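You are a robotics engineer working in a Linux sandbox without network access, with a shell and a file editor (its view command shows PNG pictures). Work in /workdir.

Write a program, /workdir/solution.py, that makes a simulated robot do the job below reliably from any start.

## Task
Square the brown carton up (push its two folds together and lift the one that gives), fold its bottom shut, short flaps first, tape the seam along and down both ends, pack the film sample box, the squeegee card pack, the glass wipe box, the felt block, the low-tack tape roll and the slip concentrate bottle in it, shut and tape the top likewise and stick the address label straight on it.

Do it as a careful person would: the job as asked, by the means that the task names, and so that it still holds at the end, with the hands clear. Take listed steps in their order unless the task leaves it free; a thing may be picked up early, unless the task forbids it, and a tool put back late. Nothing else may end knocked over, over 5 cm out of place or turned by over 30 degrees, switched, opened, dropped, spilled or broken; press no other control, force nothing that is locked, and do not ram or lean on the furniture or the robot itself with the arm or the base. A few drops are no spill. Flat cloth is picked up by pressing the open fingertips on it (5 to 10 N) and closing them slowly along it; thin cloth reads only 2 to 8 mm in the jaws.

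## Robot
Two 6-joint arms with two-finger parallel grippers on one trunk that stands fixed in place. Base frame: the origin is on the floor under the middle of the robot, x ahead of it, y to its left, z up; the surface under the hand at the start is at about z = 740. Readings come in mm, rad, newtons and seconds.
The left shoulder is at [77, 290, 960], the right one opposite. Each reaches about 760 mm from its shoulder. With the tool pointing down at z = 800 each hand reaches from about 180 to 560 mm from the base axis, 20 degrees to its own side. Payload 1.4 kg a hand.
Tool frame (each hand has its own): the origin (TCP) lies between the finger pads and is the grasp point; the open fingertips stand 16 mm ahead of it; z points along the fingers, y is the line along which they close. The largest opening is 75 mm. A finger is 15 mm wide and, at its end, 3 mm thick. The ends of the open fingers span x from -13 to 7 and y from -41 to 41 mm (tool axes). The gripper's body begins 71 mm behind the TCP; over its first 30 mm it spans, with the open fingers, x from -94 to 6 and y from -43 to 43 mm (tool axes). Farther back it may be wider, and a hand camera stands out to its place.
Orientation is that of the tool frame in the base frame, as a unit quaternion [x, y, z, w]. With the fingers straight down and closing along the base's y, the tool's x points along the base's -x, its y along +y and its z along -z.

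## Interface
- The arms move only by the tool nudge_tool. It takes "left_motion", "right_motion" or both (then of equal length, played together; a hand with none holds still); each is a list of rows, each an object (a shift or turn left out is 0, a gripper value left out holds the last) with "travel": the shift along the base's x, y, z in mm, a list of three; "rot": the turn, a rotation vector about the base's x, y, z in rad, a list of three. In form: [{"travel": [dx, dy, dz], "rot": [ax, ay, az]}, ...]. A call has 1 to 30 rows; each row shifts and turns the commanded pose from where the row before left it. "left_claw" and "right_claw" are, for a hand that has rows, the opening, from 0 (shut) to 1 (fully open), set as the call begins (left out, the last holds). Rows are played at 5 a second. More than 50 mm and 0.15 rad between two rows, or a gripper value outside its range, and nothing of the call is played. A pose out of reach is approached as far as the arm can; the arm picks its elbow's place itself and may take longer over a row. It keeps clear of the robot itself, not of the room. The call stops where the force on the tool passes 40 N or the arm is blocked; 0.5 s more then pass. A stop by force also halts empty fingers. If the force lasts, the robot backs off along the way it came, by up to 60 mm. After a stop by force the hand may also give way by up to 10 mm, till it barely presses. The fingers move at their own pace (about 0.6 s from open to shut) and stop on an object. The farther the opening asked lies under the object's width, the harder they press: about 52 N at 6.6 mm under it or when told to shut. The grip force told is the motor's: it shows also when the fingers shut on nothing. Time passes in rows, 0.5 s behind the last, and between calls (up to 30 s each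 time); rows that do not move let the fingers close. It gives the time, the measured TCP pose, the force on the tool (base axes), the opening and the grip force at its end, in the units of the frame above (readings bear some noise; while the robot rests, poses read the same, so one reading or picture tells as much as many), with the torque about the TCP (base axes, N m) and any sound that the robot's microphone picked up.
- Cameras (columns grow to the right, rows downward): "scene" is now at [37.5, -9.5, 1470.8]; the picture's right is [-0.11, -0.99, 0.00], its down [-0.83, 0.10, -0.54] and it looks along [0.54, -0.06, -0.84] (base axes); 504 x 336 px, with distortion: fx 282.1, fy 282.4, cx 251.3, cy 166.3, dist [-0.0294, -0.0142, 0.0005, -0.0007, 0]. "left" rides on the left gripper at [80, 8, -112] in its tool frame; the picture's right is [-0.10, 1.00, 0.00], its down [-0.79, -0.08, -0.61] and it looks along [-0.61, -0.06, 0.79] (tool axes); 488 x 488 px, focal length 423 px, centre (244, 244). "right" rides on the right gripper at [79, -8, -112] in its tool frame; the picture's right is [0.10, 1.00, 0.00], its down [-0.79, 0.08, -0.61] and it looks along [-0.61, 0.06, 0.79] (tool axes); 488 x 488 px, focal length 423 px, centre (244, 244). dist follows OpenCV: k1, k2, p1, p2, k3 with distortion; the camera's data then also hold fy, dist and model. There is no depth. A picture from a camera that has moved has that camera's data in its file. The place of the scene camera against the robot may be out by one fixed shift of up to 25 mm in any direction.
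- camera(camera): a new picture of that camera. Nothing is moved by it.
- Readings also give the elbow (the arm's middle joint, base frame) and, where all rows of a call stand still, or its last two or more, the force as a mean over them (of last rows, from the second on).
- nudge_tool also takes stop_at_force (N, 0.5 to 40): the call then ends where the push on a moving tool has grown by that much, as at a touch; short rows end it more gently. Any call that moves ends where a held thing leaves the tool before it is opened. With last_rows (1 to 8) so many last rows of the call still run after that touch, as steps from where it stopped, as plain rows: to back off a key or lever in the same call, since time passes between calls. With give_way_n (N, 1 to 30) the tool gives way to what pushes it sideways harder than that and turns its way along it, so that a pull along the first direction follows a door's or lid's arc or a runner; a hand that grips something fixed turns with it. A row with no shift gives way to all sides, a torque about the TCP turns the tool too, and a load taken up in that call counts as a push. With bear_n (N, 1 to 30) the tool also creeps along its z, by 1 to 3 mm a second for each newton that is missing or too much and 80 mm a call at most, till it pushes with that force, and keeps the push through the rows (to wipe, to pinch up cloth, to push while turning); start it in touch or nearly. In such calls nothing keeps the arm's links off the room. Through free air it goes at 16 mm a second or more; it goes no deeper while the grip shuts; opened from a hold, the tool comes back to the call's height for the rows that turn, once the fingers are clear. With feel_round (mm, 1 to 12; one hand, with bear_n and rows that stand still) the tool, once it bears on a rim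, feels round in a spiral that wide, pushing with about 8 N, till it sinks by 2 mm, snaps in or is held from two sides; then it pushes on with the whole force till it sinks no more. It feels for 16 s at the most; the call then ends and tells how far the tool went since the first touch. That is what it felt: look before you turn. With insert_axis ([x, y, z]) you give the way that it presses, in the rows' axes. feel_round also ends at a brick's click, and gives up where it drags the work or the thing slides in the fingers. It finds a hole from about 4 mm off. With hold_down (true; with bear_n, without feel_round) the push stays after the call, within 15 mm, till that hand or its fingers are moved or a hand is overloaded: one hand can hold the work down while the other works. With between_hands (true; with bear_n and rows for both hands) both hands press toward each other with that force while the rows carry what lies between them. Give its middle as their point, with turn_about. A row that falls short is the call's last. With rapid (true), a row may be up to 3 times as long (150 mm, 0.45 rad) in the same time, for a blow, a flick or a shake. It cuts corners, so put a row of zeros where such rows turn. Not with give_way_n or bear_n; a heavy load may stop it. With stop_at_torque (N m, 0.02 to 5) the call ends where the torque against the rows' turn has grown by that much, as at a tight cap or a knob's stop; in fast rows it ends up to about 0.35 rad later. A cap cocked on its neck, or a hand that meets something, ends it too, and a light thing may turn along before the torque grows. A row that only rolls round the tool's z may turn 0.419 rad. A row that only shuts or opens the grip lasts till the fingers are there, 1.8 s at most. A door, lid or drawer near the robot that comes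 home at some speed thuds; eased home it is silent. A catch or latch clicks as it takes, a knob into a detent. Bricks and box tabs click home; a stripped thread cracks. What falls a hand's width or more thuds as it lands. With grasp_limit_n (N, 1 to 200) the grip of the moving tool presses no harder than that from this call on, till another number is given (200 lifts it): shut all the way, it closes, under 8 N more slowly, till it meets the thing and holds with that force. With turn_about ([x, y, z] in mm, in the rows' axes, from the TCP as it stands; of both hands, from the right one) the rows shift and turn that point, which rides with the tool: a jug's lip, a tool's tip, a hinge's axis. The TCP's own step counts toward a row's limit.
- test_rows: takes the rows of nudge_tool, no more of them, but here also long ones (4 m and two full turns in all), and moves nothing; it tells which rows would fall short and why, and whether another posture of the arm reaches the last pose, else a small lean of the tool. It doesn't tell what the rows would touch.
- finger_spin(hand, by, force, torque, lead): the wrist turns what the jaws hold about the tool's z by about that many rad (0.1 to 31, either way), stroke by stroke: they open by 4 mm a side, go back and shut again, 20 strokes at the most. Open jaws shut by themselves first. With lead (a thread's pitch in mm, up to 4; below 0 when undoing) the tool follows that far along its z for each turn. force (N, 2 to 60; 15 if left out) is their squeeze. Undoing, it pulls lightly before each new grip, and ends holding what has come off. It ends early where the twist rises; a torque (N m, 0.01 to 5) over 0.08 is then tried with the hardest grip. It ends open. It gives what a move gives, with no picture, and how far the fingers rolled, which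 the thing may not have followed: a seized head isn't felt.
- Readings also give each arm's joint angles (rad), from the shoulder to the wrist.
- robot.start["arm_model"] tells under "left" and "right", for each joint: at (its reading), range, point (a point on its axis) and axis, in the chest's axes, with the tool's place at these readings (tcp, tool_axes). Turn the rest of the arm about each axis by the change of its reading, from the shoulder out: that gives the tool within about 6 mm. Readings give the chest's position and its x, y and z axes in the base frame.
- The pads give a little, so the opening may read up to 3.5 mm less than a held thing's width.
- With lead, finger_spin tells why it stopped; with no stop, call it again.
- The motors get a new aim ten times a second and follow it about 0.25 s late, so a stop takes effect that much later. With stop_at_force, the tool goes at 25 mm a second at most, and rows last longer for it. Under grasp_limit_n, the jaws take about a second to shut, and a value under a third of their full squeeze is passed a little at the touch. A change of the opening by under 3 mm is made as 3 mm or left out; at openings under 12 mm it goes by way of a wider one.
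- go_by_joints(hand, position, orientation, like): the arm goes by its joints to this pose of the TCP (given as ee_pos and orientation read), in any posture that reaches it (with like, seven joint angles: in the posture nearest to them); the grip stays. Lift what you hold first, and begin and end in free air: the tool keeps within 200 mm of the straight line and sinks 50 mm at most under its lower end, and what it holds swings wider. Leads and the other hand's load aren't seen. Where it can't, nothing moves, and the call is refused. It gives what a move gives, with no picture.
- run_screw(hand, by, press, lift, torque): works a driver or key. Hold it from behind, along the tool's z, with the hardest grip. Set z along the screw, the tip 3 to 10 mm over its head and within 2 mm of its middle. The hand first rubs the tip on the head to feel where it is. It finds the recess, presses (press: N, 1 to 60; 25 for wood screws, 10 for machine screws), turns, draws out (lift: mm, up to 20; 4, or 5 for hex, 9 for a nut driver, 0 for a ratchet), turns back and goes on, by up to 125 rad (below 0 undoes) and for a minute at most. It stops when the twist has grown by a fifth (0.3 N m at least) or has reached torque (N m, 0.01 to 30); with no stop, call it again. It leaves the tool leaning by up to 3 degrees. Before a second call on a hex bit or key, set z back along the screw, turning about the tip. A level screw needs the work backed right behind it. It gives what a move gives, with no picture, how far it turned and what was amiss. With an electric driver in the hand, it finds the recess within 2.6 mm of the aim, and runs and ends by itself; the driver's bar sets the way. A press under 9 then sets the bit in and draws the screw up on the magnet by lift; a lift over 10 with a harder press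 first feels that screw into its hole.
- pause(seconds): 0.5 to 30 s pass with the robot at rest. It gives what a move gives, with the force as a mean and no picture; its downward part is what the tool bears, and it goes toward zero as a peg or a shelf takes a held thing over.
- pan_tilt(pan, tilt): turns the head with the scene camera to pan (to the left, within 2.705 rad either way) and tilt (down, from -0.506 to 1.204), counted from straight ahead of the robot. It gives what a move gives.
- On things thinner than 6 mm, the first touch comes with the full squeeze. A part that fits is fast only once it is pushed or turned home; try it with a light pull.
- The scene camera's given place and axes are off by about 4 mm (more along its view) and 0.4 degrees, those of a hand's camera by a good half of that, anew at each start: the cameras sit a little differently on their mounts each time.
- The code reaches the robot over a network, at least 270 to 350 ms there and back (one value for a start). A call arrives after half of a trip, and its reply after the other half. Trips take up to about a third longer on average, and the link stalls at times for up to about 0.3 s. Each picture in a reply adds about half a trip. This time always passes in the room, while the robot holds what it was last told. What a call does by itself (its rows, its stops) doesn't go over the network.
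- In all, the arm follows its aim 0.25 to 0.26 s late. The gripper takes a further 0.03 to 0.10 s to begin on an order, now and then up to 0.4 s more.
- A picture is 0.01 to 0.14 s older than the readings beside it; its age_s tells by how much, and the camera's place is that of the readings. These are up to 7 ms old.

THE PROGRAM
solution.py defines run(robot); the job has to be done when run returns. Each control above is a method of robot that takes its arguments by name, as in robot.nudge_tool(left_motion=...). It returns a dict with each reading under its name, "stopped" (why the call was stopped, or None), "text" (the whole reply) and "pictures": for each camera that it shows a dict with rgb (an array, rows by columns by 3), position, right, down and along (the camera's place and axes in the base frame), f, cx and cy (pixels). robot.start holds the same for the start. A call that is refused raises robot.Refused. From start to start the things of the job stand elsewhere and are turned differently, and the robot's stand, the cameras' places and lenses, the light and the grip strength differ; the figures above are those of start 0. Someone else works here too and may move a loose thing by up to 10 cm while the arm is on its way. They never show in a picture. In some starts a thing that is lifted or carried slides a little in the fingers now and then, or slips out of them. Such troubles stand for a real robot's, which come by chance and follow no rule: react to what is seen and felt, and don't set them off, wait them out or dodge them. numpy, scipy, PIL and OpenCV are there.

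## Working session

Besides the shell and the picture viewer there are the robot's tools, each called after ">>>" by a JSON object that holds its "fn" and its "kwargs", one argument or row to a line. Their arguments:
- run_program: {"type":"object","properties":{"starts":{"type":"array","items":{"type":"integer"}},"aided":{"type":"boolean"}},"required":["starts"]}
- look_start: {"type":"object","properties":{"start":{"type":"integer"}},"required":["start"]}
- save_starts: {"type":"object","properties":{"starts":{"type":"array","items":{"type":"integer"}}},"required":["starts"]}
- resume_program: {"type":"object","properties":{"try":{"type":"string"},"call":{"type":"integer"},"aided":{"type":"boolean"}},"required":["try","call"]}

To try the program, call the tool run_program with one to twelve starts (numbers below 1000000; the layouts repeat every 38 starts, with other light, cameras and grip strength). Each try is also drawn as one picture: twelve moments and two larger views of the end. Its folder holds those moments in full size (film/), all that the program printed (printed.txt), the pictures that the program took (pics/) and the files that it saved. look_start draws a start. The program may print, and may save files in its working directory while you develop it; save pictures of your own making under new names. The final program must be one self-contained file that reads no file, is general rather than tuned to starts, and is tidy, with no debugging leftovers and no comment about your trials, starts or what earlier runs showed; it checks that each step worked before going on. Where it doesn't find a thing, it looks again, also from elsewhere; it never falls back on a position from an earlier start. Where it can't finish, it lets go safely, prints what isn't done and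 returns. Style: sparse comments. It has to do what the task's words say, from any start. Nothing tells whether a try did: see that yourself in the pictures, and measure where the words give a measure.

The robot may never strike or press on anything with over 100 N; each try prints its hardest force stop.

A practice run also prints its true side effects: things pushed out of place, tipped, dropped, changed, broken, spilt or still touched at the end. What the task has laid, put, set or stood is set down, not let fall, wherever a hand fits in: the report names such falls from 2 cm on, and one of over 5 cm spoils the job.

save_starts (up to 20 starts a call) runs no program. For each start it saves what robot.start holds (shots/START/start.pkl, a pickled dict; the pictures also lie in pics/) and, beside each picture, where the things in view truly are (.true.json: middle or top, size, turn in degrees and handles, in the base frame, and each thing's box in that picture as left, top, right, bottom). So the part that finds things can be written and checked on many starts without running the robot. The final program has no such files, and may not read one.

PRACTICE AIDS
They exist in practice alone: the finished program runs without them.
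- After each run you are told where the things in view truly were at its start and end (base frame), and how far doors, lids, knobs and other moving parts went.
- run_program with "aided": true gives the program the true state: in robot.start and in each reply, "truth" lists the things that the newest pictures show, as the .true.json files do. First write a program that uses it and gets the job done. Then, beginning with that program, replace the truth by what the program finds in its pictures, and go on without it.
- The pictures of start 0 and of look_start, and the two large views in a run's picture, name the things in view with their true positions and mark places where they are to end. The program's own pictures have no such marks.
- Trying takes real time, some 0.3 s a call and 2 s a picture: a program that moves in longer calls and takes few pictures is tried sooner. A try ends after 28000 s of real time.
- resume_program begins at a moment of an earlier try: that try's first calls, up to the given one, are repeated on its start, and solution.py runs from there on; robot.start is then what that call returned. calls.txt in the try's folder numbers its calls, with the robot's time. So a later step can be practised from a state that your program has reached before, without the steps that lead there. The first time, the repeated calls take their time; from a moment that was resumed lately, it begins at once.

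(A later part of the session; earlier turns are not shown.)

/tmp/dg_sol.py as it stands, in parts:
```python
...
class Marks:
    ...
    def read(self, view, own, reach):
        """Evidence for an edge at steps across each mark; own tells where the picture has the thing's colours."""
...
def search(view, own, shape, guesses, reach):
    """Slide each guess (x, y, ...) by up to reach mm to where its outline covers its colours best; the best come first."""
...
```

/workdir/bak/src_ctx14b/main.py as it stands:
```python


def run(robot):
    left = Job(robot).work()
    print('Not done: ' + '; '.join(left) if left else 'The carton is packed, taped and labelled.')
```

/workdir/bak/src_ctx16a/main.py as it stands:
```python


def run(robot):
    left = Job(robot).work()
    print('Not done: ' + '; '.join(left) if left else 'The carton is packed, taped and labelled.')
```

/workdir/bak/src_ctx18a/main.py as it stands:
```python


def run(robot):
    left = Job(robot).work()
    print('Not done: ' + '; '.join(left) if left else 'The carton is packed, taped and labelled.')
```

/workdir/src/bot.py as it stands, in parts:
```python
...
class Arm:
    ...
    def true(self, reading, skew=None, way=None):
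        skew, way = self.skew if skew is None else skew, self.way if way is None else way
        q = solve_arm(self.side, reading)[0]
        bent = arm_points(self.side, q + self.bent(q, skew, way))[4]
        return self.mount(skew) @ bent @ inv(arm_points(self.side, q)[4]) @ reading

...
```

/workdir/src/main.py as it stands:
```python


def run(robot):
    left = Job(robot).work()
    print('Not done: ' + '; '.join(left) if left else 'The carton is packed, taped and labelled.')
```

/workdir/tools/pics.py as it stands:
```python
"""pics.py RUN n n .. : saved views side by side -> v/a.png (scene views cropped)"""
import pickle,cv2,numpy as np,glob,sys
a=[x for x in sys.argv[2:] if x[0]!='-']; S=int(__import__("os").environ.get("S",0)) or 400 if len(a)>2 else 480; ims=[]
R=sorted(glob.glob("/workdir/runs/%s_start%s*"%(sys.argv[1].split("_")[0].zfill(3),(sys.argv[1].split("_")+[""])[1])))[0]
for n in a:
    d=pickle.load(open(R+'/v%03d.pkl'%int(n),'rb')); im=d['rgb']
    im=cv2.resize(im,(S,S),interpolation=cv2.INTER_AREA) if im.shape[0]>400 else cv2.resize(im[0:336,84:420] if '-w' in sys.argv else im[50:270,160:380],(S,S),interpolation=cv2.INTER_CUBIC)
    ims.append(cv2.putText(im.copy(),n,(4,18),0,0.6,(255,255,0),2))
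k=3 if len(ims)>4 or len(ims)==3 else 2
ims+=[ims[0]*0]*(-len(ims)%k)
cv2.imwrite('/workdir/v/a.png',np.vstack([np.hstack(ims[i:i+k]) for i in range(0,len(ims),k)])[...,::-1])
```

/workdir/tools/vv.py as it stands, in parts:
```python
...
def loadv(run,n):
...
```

```bash
cd /workdir; W=200 tools/lg 100_87 'CK put the tape gun back' 'CK clear the hands' | head -60; W=200 tools/lg 100_78 'CK put the tape gun back' 'CK clear the hands' | head -30; sed -n 104,118p runs/100_start87/log.txt | cut -c1-160; export OMP_NUM_THREADS=1; python3 tools/pics.py 100_87 130 131 133 134 135 137 -w
```

```text
CK put the tape gun back 1561s call +753
survey v128 1564s 0.95 0.99 83 at 426,-83,794 y-43 sh89
 choose label the carton [18.0]
 choose take the label [19.0, 36]
 confirm v130 0.94 0.99 [ 600. -423. 816.]
 choose lay the label [19.3]
 choose look from close by [24.6, 7256, 0.6]
 held label v131 [11.3 33. 60.8 15.3] nan [16, 18, 18]
survey v131 1599s 0.69 0.97 23 at 431,-79,794 y-46 sh89 | err [4 3 2] r[ 0 0 -3] sh0
survey v132 1610s 0.95 0.99 83 at 426,-83,794 y-43 sh89
 choose label the carton [18.0]
 choose take the label [18.5, 36]
 confirm v134 0.91 0.98 [ 606. -425. 816.]
 choose lay the label [19.3]
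 choose look from close by [27.7, 10982, 0.7]
 held label v135 [ 0.2 0.1 -1.3 9. ] 0.0 [611, 786, 675]
survey v135 1644s 0.95 1.00 26 at 427,-82,794 y-43 sh89
survey v136 1656s 0.95 0.99 83 at 426,-83,794 y-43 sh89
 choose label the carton [18.0]
 choose take the label [13.4, 30]
 confirm v138 0.92 0.99 [ 614. -425. 816.]
survey v139 1668s 0.95 0.99 83 at 426,-83,794 y-43 sh89
 choose label the carton [18.0]
 choose take the label [22.7, 36]
 confirm v141 0.94 0.99 [ 615. -424. 816.]
 choose lay the label [19.3]
 choose look from close by [23.9, 1200, 0.6]
 held label v142 [ 1. 3.4 1.3 10.6] 0.9801339 [9, 10, 9]
survey v142 1699s 0.31 0.38 4 at 363,-25,794 y-42 sh89 | err [-63 57 2] r[0 0 1] sh0
survey v143 1705s 0.85 0.99 30 at 427,-81,794 y-42 sh89
survey v144 1726s 0.95 0.79 76 at 426,-83,794 y-43 sh89
 choose press the label on [24.0, 'right', 0, 10]
survey v146 1732s 0.94 0.79 63 at 426,-83,794 y-43 sh89
 label at [-1.8 28.8 0. ] 0.6795325175105867
CK address label 1767s call +862
CK clear the hands 1772s call +864
CK put the tape gun back 1386s call +638
survey v116 1389s 0.96 0.99 85 at 419,-78,794 y-38 sh89
 choose label the carton [18.0]
 choose take the label [25.0, 30]
 confirm v118 0.96 0.99 [ 632. -337. 816.]
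 >> [1406.3] stopped in row 2 (right hand): the force on the tool passed its limit at 40 N (the readings are from after the stop); the commanded pose is now the measured one
 choose lay the label [19.3]
 choose look from close by [28.5, 2246, 0.7]
 held label v119 [-4.6 1.4 1.2 12.5] 0.9859813 [6, 7, 6]
survey v119 1422s 0.74 0.95 10 at 449,-36,794 y-34 sh89 | err [30 42 2] r[0 0 5] sh0
survey v120 1430s 0.88 0.99 41 at 419,-77,794 y-37 sh89
 choose lay the label [19.3]
 choose look from close by [27.6, 10982, 0.7]
 held label v121 [ 0.3 -0.2 0. 14.1] 0.9912398 [4, 4, 4]
survey v121 1441s 0.93 0.89 23 at 418,-76,794 y-38 sh89
survey v122 1449s 0.88 0.99 30 at 419,-77,794 y-37 sh89
survey v123 1470s 0.96 0.78 83 at 418,-77,794 y-38 sh89
 choose press the label on [24.0, 'right', 0, 10]
survey v125 1476s 0.96 0.79 69 at 418,-77,794 y-38 sh89
 label at [ 3. 32.7 0. ] 0.15493915264581476
CK address label 1513s call +708
CK clear the hands 1517s call +710
   press 470s box 424,-102,866 yaw-45 sh89 Bb80 Fb90 Lb90 Rb98 | l e-5,-1,1 F-2,1,9 r e1,2,1 F0,1,8 
survey v49 496s 0.91 0.95 107 at 426,-98,866 y-43 sh88 | err [0 1 0] r[0 0 0] sh1 Fb51/52 Bb45/? Lb90/? Rb96/98
CK shut bottom 496s call +223 cpu 69
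   choose reach the tape gun [25.0]
   choose turn the tape gun [18.5, 35, 390, -490]
   confirm v50 0.82 0.97 [ 417. -482.  769.]
   gun gripped w21.8 510s box 432,-97,866 yaw-43 sh88 Fb52 Rb98 | l e2,3,3 F0,0,2 r e-4,2,-2 F0,0,-1 
   INHAND [514.5] red tape [-76.  17.  -8.] -> [-78.  14.  30.] w21.8
   INHAND [515.7] red tape [-78.  14.  30.] -> [-79.  15.  20.] w21.8
   INHAND [516.7] red tape [-79.  15.  20.] -> [-80.  14.  14.] w21.8
   INHAND [518.2] red tape [-80.  14.  14.] -> [-80.  16.   8.] w21.8
   >> [520.7] stopped in row 2 (right hand): the force on the tool passed its limit at 40 N (the readings are from after the stop); the commanded pose is now th
   confirm v51 0.83 0.92 [ 391. -506.  769.]
   gun gripped w21.8 539s box 432,-97,866 yaw-43 sh88  | l e2,3,3 F0,0,2 r e0,1,-1 F1,0,-2 
   grip v52 [ 0.7 -1.5  1.4  0. ]
```

View /workdir/v/a.png

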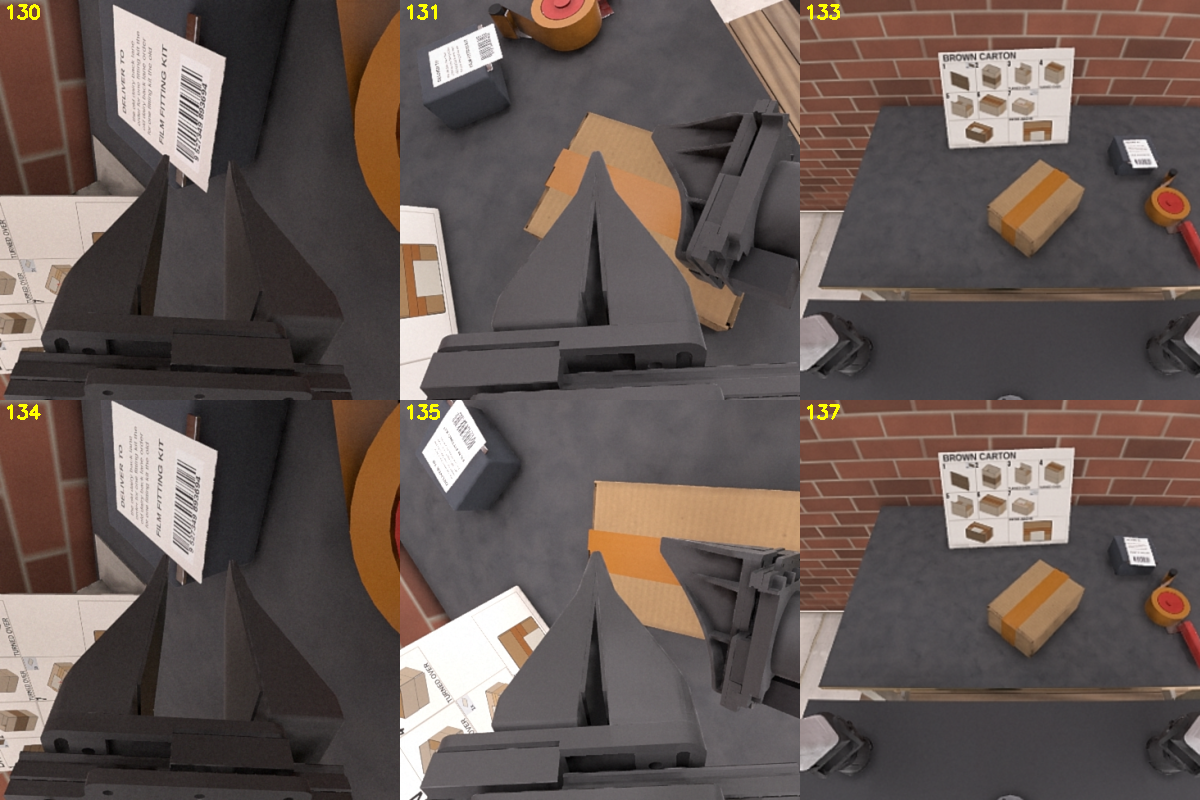

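```bash
cd /workdir; export OMP_NUM_THREADS=1; cat > /tmp/l1.py <<'E'
import sys; sys.path.insert(0,'/workdir/tools')
from vv import *
import re
print=builtins.print
for run in sorted(glob.glob('/workdir/runs/100_start*')):
    L=open(run+'/log.txt').read()
    for m in re.finditer(r'choose take the label \[[^,]*, (\d+)\]\n(?:[^\n]*\n)??   confirm v(\d+) \S+ \S+ \[\s*(\S+)\s+(\S+)',L):
        v=loadv(run,m[2]); t=v.d['truth'].get('address label',{}); g=v.d['gauge'][:2,3]
        h=re.search(r'held label v\d+ (\[[^\]]*\]) (\S+)|choose take',L[m.end():])
        print(run[-7:],m[1],m[2],'est',float(m[3]),float(m[4]),'true+gauge',np.array(t.get('centre',[0,0,0]))+np.r_[g,0].round(1),t.get('yaw'),t.get('tilt'),h[1],h[2] and h[2][:4])
E
python3 /tmp/l1.py; awk '$1>=753 && $1<=768' runs/100_start87/calls.txt | cut -c1-200 | head -20; python3 - <<'E'
import json,glob
for f in glob.glob('/workdir/shots/11/pics/*.true.json'):
    for t in json.load(open(f))['things']:
        if 'label' in t['name']: print(t)
E
```

```text
start77 30 132 est 674.0 -286.0 true+gauge [ 679.2 -284.6  815. ] -90.0 0 [ 0.2  1.   0.1 12.6] 0.95
start78 30 118 est 632.0 -337.0 true+gauge [ 633.  -336.8  815. ] -90.0 0 [-4.6  1.4  1.2 12.5] 0.98
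start80 30 137 est 629.0 -384.0 true+gauge [ 629.5 -383.2  815. ] -90.0 0 [-1.3  2.1  1.3 13. ] 0.98
start81 30 126 est 530.0 -391.0 true+gauge [ 533.2 -389.8  815. ] -90.0 0 [-0.1  0.6 -0.  10.5] 0.98
start82 36 120 est 535.0 -372.0 true+gauge [ 533.1 -373.2  815. ] -93.0 0 [-1.4 -0.1  0.8 13.2] 0.99
start84 30 127 est 637.0 -383.0 true+gauge [ 642.4 -379.3  815. ] -86.0 0 [-0.5  2.7  1.   8.2] 0.98
start85 36 117 est 673.0 -315.0 true+gauge [ 672.9 -315.1  815. ] -91.0 0 [ 0.1  0.2 -0.1 12.5] 0.98
start86 30 137 est 544.0 -323.0 true+gauge [ 547.3 -323.7  815. ] -99.0 0 [-1.1  0.6  0.7 11.2] 0.95
start87 36 130 est 600.0 -423.0 true+gauge [ 603.1 -420.5  815. ] -88.0 0 [11.3 33.  60.8 15.3] nan
start87 36 134 est 606.0 -425.0 true+gauge [ 609.1 -422.5  815. ] -88.0 0 [ 0.2  0.1 -1.3  9. ] 0.0
start87 30 138 est 614.0 -425.0 true+gauge [ 617.1 -422.5  816. ] -94.0 2 None None
start87 36 141 est 615.0 -424.0 true+gauge [ 617.1 -422.5  816. ] -94.0 2 [ 1.   3.4  1.3 10.6] 0.98
start88 30 118 est 569.0 -324.0 true+gauge [ 573.2 -320.2  815. ] -88.0 0 [ 7.   2.1  0.8 11.1] 0.98
start89 36 121 est 645.0 -292.0 true+gauge [ 647.  -292.4  815. ] -104.0 0 [ 4.1 -0.2  0.2 11.5] 0.96
start90 30 115 est 590.0 -395.0 true+gauge [ 591.6 -396.4  815. ] -104.0 0 [-2.3 -1.9 -0.  12.3] 0.98
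753 1561.3 s camera
754 1563.9 s nudge_tool
755 1564.2 s camera
756 1565.1 s camera
757 1569.5 s nudge_tool
758 1570.5 s nudge_tool
759 1571.6 s nudge_tool
760 1572.6 s nudge_tool
761 1572.9 s camera
762 1574.5 s nudge_tool
763 1575.5 s nudge_tool
764 1576.6 s nudge_tool
765 1577.6 s nudge_tool
766 1579.0 s nudge_tool
767 1581.1 s nudge_tool
768 1586.6 s nudge_tool
{'name': 'address label', 'centre': [610.0, -419.0, 815.0], 'size': [76.0, 114.0, 0.0], 'yaw': -88.0, 'tilt': 0, 'foot_top_z': [814.0, 816.0], 'box': [382, 114, 412, 136]}
{'name': 'address label', 'centre': [610.0, -419.0, 815.0], 'size': [76.0, 114.0, 0.0], 'yaw': -88.0, 'tilt': 0, 'foot_top_z': [814.0, 816.0]}
{'name': 'address label', 'centre': [610.0, -419.0, 815.0], 'size': [76.0, 114.0, 0.0], 'yaw': -88.0, 'tilt': 0, 'foot_top_z': [814.0, 816.0]}
```

```bash
cd /workdir; ls; ls bak; wc -l src/*.py
```

```text
__pycache__
bak
ck
exp
pics
runs
shots
solution.py
src
start0
tools
v
final_ctx15a.py
src_ctx10a
src_ctx11a
src_ctx12a
src_ctx14a
src_ctx14b
src_ctx16a
src_ctx18a
src_ctx9a
    29 src/base0.py
   344 src/bot.py
    89 src/cam.py
   226 src/dev.py
   182 src/find.py
   254 src/fold.py
   144 src/geom.py
   193 src/job.py
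   170 src/label.py
     5 src/main.py
   345 src/pack.py
   122 src/plan.py
   139 src/room.py
   186 src/see.py
    81 src/shapes.py
   318 src/sight.py
   170 src/square.py
   306 src/tape.py
    91 src/turn.py
  3394 total
```

```bash
cd /workdir; cp -r src bak/src_ctx19a; cat tools/final.sh; cat src/job.py src/label.py
```

```text
#!/bin/bash
# builds the self-contained program
cd /workdir; cat $(cat src/ORDER) src/main.py | grep -v '#DEV' > solution.py
python3 -m pyflakes solution.py 2>/dev/null; python3 -c "import ast;ast.parse(open('/workdir/solution.py').read())"; wc -l solution.py


# ---------------------------------------------------------------- the job

class Job(Looking, Planning, Squaring, Folding, Taping, Turning, Packing, Labelling):
    def __init__(self, robot):
        self.bot = Bot(robot)
        self.scene_error = np.zeros(6)
        self.goods, self.gun_grip = all_goods(), WORK_GRIP
        self.box = self.gun = self.gun_home = self.label = self.bounds = None
        self.taped, self.done, self.doubts = set(), [], []
        self.tried, self.attempt = collections.Counter(), 0

    def retire(self):
        b = self.bot
        away = {h: self.aside(h) for h in SIDES if norm(b.aim(h)[:3, 3] - self.aside(h)[:3, 3]) > 40}
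        if away:
            self.together(**away)
            for h in away:
                b.rebase(h)

    def stirred(self, by=7.0):
        """Look whether the carton has been moved."""
        before = self.box.moved(self.box.pose)
        if not self.survey():
            self.take_stock()
            return True
        if abs(twist(inv(before.pose) @ self.box.pose) * (1, 1, 1, 120, 120, 120)).max() > by:
            return True
        self.box.__dict__.update(before.__dict__)
        self.mind_carton()
        return False

    def begin(self):
        b = self.bot
        b.solids['unknown'] = [block(np.eye(4), (200, -800, 700), (900, 800, 815))]
        b.solids['poster'] = [block(np.eye(4), (600, -450, TABLE), (950, 450, 1010))]
        b.last = b.robot.pan_tilt(pan=0.0, tilt=1.0)
        b.travel(left=self.aside('left'), right=self.aside('right'), claw={'left': 75, 'right': 75})
        view = self.look('scene')
        self.bounds = table_bounds(view)
        b.solids['poster'] = spot_poster(view, self.bounds) or b.solids['poster']
        self.find_flat()
        self.calibrate()
        for name in self.take_stock():
            self.seek(name, vec(450, -400 if name in ('gun', 'label') else 250))
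        del b.solids['unknown']

    def upper_end(self):
        return next((end for end in END if END[end] * self.box.pose[2, 2] > 0.7), None)

    def square_up(self):
        squeezes = itertools.chain((23, 27), itertools.repeat(30))
        for _ in range(12):
            shear = deg(self.box.shear)
            if shear > 79:
                return
            if shear > 26:
                self.set_square(140)
                continue
            if shear < 10 and norm(self.flat_change(self.flat_goal) * (1, 1, 150)) > 20:
                self.flat_goal = self.flat_spot()
            if shear < 10 and norm(self.flat_change(self.flat_goal) * (1, 1, 150)) > 20:
                self.slide_flat(self.flat_goal)
            else:
                self.open_flat(next(squeezes) if shear < 10 else 14)
        raise Trouble('the carton does not stay square')

    def set_up(self, end, spot):
        """Get the carton to stand on a spot with one end up."""
        for _ in range(8):
            if self.upper_end() == end:
                return
            if self.upper_end():
                self.lay_down()
            else:
                self.stand_up(end, spot)
        raise Trouble('could not stand the carton up')

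    def bring(self, spot, within=20):
        for _ in range(4):
            change = spot - place_of(self.box.pose)
            change[2] = wrap(change[2], math.pi)
            if norm(change * (1, 1, 200)) < within:
                return
            self.move_box(shifted(turned(self.box.pose, EZ, change[2]), (*change[:2], 0)))

    def shut(self, end):
        """Fold the short flaps, then the long ones, so far that they stay in that order."""
        box = self.box
        for _ in range(14):
            self.inspect()
            self.ck('shut ' + end) #DEV
            angle = {wall: deg(box.flaps[wall, end]) for wall in RIM}
            braced = self.taped or max(angle[wall] for wall in SHORT) > 35
            self.bring(self.tape_spot, 35 if braced else 90)
            near, far = sorted(SHORT, key=lambda w: -box.crease(w, end)[1, 3])
            first, second = sorted(LONG, key=lambda w: box.crease(w, end)[0, 3])
            if min(angle[first], angle[second]) > 35:
                return
            if angle[first] < 35 and angle[far] < 35:
                self.fold_short(far, end, 2)
            elif angle[first] < 35 and angle[far] < 72:
                self.break_crease(far, end, 30 if end == 'top' else 36, 22, 15)
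            elif angle[first] < 35 and angle[near] < 35:
                self.fold_short(near, end, 5)
            else:
                self.fold_long(end, near, first, second)
        raise Trouble('the %s flaps do not stay folded' % end)

    def seal(self, end):
        if not self.attempt or self.tape_shown(end)[0] <= 0.4:
            self.shut(end)
        self.bring(self.tape_spot, 25)
        self.take_gun()
        self.ck('gun ' + end) #DEV
        self.tape(end)
        self.lay_gun(self.gun, self.gun_grip)
        along, down = self.tape_shown(end)
        if along < 0.9 or down < 25:
            raise Trouble('the tape does not lie along the whole seam and down the end')
        self.taped.add(end)
        self.mind_carton()

    def steps(self):
        yield 'look round', self.begin
        yield 'plan the work', self.choose_spots
        yield 'make room', self.clear_table
        yield 'square the carton up', self.square_up
        yield 'stand it bottom up', lambda: self.set_up('bottom', self.tape_spot)
        yield 'fold and tape the bottom', lambda: self.seal('bottom')
        yield 'turn it over', lambda: self.set_up('top', self.pack_spot)
        for good in self.goods:
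            yield good.name, lambda good=good: self.pack(good)
        yield 'move it to be taped', lambda: self.bring(self.tape_spot)
        yield 'fold and tape the top', lambda: self.seal('top')
        yield 'put the tape gun back', self.return_gun
        yield 'address label', self.put_label
        yield 'clear the hands', self.retire

    def back_off(self, h):
        b, T = self.bot, self.bot.aim(h)
        outward = unit((T[:3, 3] - self.box.pose[:3, 3]) * (1, 1, 0)) if self.box else -EX
        ways = [shifted(T, up * EZ - back * T[:3, 2] + out * outward) for up, back, out in ((45, 25, 0), (60, 0, 0), (15, 50, 0), (25, 0, 45), (0, 0, 0))]
        b.move(**{h: max(ways, key=lambda U: b.merit(h, [U]) + b.merit(h, [blend(T, U, 0.3)]))}, speed=70)

    def hands_off(self):
        """Stop pushing, back off a little and set down whatever is held."""
        b = self.bot
        with contextlib.suppress(Trouble):
            b.move(**{h: b.at(h) if b.merit(h, [b.at(h)]) > -100 else b.aim(h) for h in SIDES}, press={h: np.zeros(3) for h in SIDES}, least=4)
        for h, arm in b.arm.items():
            arm.contact = TIP
            with contextlib.suppress(Trouble):
                self.back_off(h)
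            if arm.taken:
                T, opening = arm.taken
                with contextlib.suppress(Trouble):
                    b.travel(**{h: shifted(T, 40 * EZ)}, speed=160)
                with contextlib.suppress(Trouble):
                    b.move(**{h: [shifted(T, 40 * EZ), T]}, speed=50)
                arm.release()
                b.move(claw={h: opening}, rest=2)
                self.back_off(h)

    def recover(self):
        self.hands_off()
        self.take_stock() if self.done else self.retire()

    def work(self):
        """Do the steps in turn, each in several attempts if need be; gives the names of those not done."""
        for name, step in self.steps():
            if name in self.done: continue #DEV
            for self.attempt in range(6):
                try:
                    if self.attempt:
                        self.recover()
                    step()
                except Exception as why:
                    print('%s: %s' % (name, why))
                    self.troubled(name, why, self.attempt) #DEV
                else:
                    self.done.append(name)
                    self.tried.clear()
                    self.ck(name) #DEV
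                    break
            if name not in self.done:
                    self.hands_off()
                    self.retire()
                break
            if name == self.until: break #DEV
        return [name for name, _ in self.steps() if name not in self.done]


# ---------------------------------------------------------------- labelling

LABEL, LABEL_LEVEL, BITE = vec(114, 76), TABLE + 75.5, 15.0
BITTEN = pose((BITE - LABEL[0] / 2, 0, 0))


def hanging(along=0.0, across=0.0, turn=0.0, droop=0.16):
    """Points round the label's edge in the tool's frame, as it hangs from the fingers."""
    free = LABEL[0] - BITE
    edge = [(x, y, 0) for x in np.linspace(0, free, 12) for y in (-38, 38)] + [(free, y, 0) for y in range(-30, 31, 10)]
    x, y, _ = apply(level(along, across, turn, 0), edge).T
    t = np.clip(x / free, 1e-3, None)
    sag = droop * t * t * (6 - 4 * t + t * t) / 3
    return apply(inv(label_grip(0)) @ BITTEN, np.c_[x - 0.55 * free * sag ** 2 / t, y, -free * sag])


def label_grip(pitch):
    """The tool in the label's frame (x from its free end to its rear), fingers above and below it."""
    return BITTEN @ pointed((0, 0, 0), leaning(0, rad(90 - pitch), math.pi / 2))


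class Labelling:
    def label_lies(self, L):
        self.label = L
        self.bot.solids['feeder'] = [block(L, (-33, -60, -75), (85, 60, 0))]

    def find_label(self):
        before = place_of(self.label)
        x = self.confirm('right', 'label', lambda x: label_shape(level(*x, LABEL_LEVEL)), paper, before, (5, 5, 0.04))
        if x is not None:
            self.label_lies(level(*x, LABEL_LEVEL))
        return x is not None and norm((x - before) * (1, 1, 100)) < 12

    def label_takes(self):
        for pitch in (22, 30, 36):
            T = self.label @ label_grip(pitch)
            poses = [T, T @ pose((0, 0, -45)), shifted(T, 85 * EZ - 50 * self.label[:3, 0])]
            yield self.bot.merit('right', poses, skip=['arm', 'fingers'], opening=26) - 0.3 * abs(pitch - 30), pitch

    def label_goals(self):
        """Places along the seam, as seen from the carton, where the label can be laid."""
        for side, turn in itertools.product((1, -1), (0, math.pi)):
            goal = self.seam('top') @ pose((0, side * 29, 0), rot(EZ, turn))
            T = shifted(goal @ label_grip(35), 3 * EZ)
            poses = [T, shifted(T, -35 * goal[:3, 0]), shifted(T, 80 * EZ)]
            yield self.bot.merit('right', poses, skip=['arm', 'fingers', 'load'], opening=12) + 8 + side, inv(self.box.pose) @ goal

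    def label_stations(self):
        here = place_of(self.box.pose)
        for spot in [here] + [vec(x, y, rad(a)) for x in (410, 440, 470, 500) for y in (-70, -40, -10, 20) for a in (150, 162)]:
            change = np.r_[spot[:2] - here[:2], wrap(spot[2] - here[2], math.pi)]
            with self.supposing(self.box.moved(shifted(turned(self.box.pose, EZ, change[2]), (*change[:2], 0)))):
                score = min(*[max(o[0] for o in ways) for ways in (self.label_takes(), self.label_goals())], self.standing_room(self.box, 20), 18)
            yield score - 0.03 * norm(change * (1, 1, 150)), spot

    def take_label(self):
        """Pinch the label's free end and peel it off the feeder."""
        b = self.bot
        grip = label_grip(*self.choose(self.label_takes(), 'take the label', -8))
        self.alone('right', self.label @ grip @ pose((0, 0, -45)), claw={'right': 26})
        b.settle('right')
        if not self.find_label():
            return
        T, along = self.label @ grip, self.label[:3, 0]
        b.move(right=shifted(T, -22 * along), speed=50)
        b.settle('right')
        b.move(right=T, speed=40)
        b.move(claw={'right': 0}, rest=4)
        b.move(right=[shifted(T, up * EZ - back * along) for back, up in ((3, 12), (12, 30), (30, 55), (50, 85))], speed=25)
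        b.arm['right'].holds = np.c_[hanging(), np.full(len(hanging()), 12)]

    def held_label(self):
        """Look at the label in the fingers and at the carton under it; gives the label's shift and turn in them, or None."""
        T = self.bot.at('right')
        points = apply(T, hanging()[[8, 9, 22, 23]])
        facing = unit(cross(points[2] - points[0], points[1] - points[0]))
        try:
            view = self.vantage('left', points, ['load'], facing=facing * np.sign(facing[2]))
        except Trouble:
            print('The label cannot be viewed in the fingers; it is laid as it was taken.')
            return np.eye(4)
        own = ndimage.binary_fill_holes(cv2.morphologyEx(view.white(), cv2.MORPH_CLOSE, np.ones((11, 11))) > 0.5)
        depth = ndimage.distance_transform_edt(~own) - ndimage.distance_transform_edt(own)
        guess, spread = vec(0, 0, 0, 0.16, 0, 0, 0), vec(5, 5, 0.12, 0.15, 2, 2, 2)

        def edge(x):
            return apply(T, hanging(*x[:4])) + x[4:]

        def miss(x):
            off, shown = (ndimage.map_coordinates(image, view.project(edge(x)).T[::-1], order=1, mode='nearest') for image in (depth, view.open))
            return np.r_[off * shown, (x - guess) / spread]
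        fits = [least_squares(miss, guess + np.r_[0, 0, turn, 0, 0, 0, 0], loss='soft_l1', x_scale=spread, max_nfev=30) for turn in (0, -0.25, 0.25)]
        x = min(fits, key=lambda f: f.cost).x
        patch = view.paint([edge(x)])
        found = (patch * own * view.open).sum() > 0.5 * (patch * view.open).sum()
        print('   held label v%d' % self.shots, x[:4] * (1, 1, 57, 57), (patch * own * view.open).sum() / (patch * view.open).sum(), [round(f.cost) for f in fits]) #DEV
        view.open *= 1 - view.paint([edge(x)], 6)
        self.survey(reach=60, view=view)
        return BITTEN @ level(*x[:3], 0) @ inv(BITTEN) if found else None

    def stick_label(self):
        """Lay the label in the fingers on the carton, its far end first."""
        b = self.bot
        spot, = self.choose(self.label_goals(), 'lay the label', -8)
        goal = self.box.pose @ spot

        def lowered(height, pitch=32):
            return shifted(goal @ label_grip(pitch), (height + 3) * EZ + 0.56 * height ** 2 / (LABEL[0] - BITE) * goal[:3, 0])
        flattest = max((14, 20, 26, 32), key=lambda pitch: min(b.merit('right', [lowered(85, pitch)], opening=0), 8) - 0.1 * pitch)
        self.alone('right', lowered(85, flattest))
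        b.settle('right')
        slip = self.held_label()
        if slip is None:
            return b.arm['right'].release()
        goal = self.box.pose @ spot @ inv(slip)
        self.together(left=self.aside('left'), right=lowered(85))
        if self.stirred(15):
            return None
        b.settle('right')
        b.arm['right'].release()
        b.move(right=[lowered(z) for z in (70, 52, 35, 20, 8, 3)], speed=25, rest=3)
        b.most_rows = 10
        b.move(right=lowered(6), claw={'right': 12}, rest=4)
        b.move(right=shifted(lowered(6), -32 * goal[:3, 0]), speed=20)
        return b.move(right=shifted(lowered(6), 45 * EZ - 30 * goal[:3, 0]), speed=80)

    def laid_label(self):
        """Where the label lies on the carton, or None."""
        self.retire()
        self.resurvey([self.box])
        view, S = self.look('scene'), self.seam('top')
        return spot_label(view, view.paint([apply(S, [(x, y, 0) for x in (-125, 125) for y in (-90, 90)])]), S[2, 3])

    def dab_label(self, L):
        b = self.bot

        def options():
            for h, veer, lean, roll in itertools.product(SIDES, (0, 180), (10, 25, 40), (180, 0)):
                R = leaning(rad(veer), rad(lean), rad(roll))
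                poses = [L @ pointed((x, 0, z), R) for x in (-50, 50) for z in (0, 35)]
                yield b.merit(h, poses, skip=['arm', 'fingers'], opening=38) - 0.1 * lean, h, veer, lean, R
        h, _, _, R = self.choose(options(), 'press the label on')
        self.alone(h, L @ pointed((50, 0, 35), R), claw={h: 38})
        if self.stirred(15):
            return False
        for x in np.linspace(50, -50, 8):
            b.move(**{h: L @ pointed((x, 0, 12), R)}, speed=60, least=2)
            b.move(**{h: L @ pointed((x, 0, 0), R)}, press={h: -7 * EZ}, least=3, rest=1)
            b.move(**{h: L @ pointed((x, 0, 12), R)}, press={h: np.zeros(3)}, least=2)
        b.move(**{h: L @ pointed((-50, 0, 45), R)})
        return True

    def put_label(self):
        for _ in range(8):
            if len(self.bot.arm['right'].holds):
                self.stick_label()
                continue
            L = self.laid_label()
            if L is None:
                self.bring(*self.choose(self.label_stations(), 'label the carton', -8), 14)
                self.take_label()
            elif self.dab_label(L):
                askew = abs(deg(wrap(heading_of(L[:3, 0]) - heading_of(self.box.pose[:3, 0]), math.pi)))
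                print('   label at', apply(inv(self.seam('top')), L[:3, 3]), askew) #DEV
                if askew > 8:
                    print('The label is %.0f degrees askew.' % askew)
                return
        raise Trouble('the label is not on the carton')
```

```bash
cd /workdir; tools/final.sh; python3 - <<'E'
import ast,re,collections
src=open('solution.py').read()
t=ast.parse(src)
names=collections.Counter(re.findall(r'[A-Za-z_]\w*',src))
for n in ast.walk(t):
    if isinstance(n,(ast.FunctionDef,ast.ClassDef)) and names[n.name]<2: print('def',n.name,n.lineno)
for n in t.body:
    if isinstance(n,ast.Assign):
        for x in ast.walk(n.targets[0]):
            if isinstance(x,ast.Name) and names[x.id]<2: print('const',x.id,n.lineno)
    if isinstance(n,(ast.Import,ast.ImportFrom)):
        for a in n.names:
            if names[(a.asname or a.name).split('.')[0]]<2: print('import',a.name)
# attributes stored but never read
st=collections.Counter(); ld=collections.Counter()
for n in ast.walk(t):
    if isinstance(n,ast.Attribute):
        (st if isinstance(n.ctx,ast.Store) else ld)[n.attr]+=1
print('attrs', [a for a in st if not ld[a]])
# unused locals / params
for f in ast.walk(t):
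    if isinstance(f,ast.FunctionDef):
        s=set();l=set()
        for n in ast.walk(f):
            if isinstance(n,ast.Name): (s if isinstance(n.ctx,ast.Store) else l).add(n.id)
        ps=[a.arg for a in f.args.args+f.args.kwonlyargs if a.arg not in l and a.arg!='self']
        u=[x for x in s-l if x!='_']
        if u or ps: print(f.name,f.lineno,'locals',u,'params',ps)
E
grep -n '#' solution.py | grep -v -- '-----' | head -60; awk '{ if (length($0)>160) c++ } END {print c" lines >160"}' solution.py
```

```text
3077 solution.py
attrs []
spot_gun 2397 locals ['share'] params []
spot_good 2442 locals ['score'] params []
__init__ 300 locals ['near'] params []
move 721 locals ['worst'] params []
576:# An arm's errors: joint zeros, extra flex of four joints, the shift and turn of its foot, and those of its camera.
1373:        # A wide fork would clamp the fold while it is sharp.
4 lines >160
```

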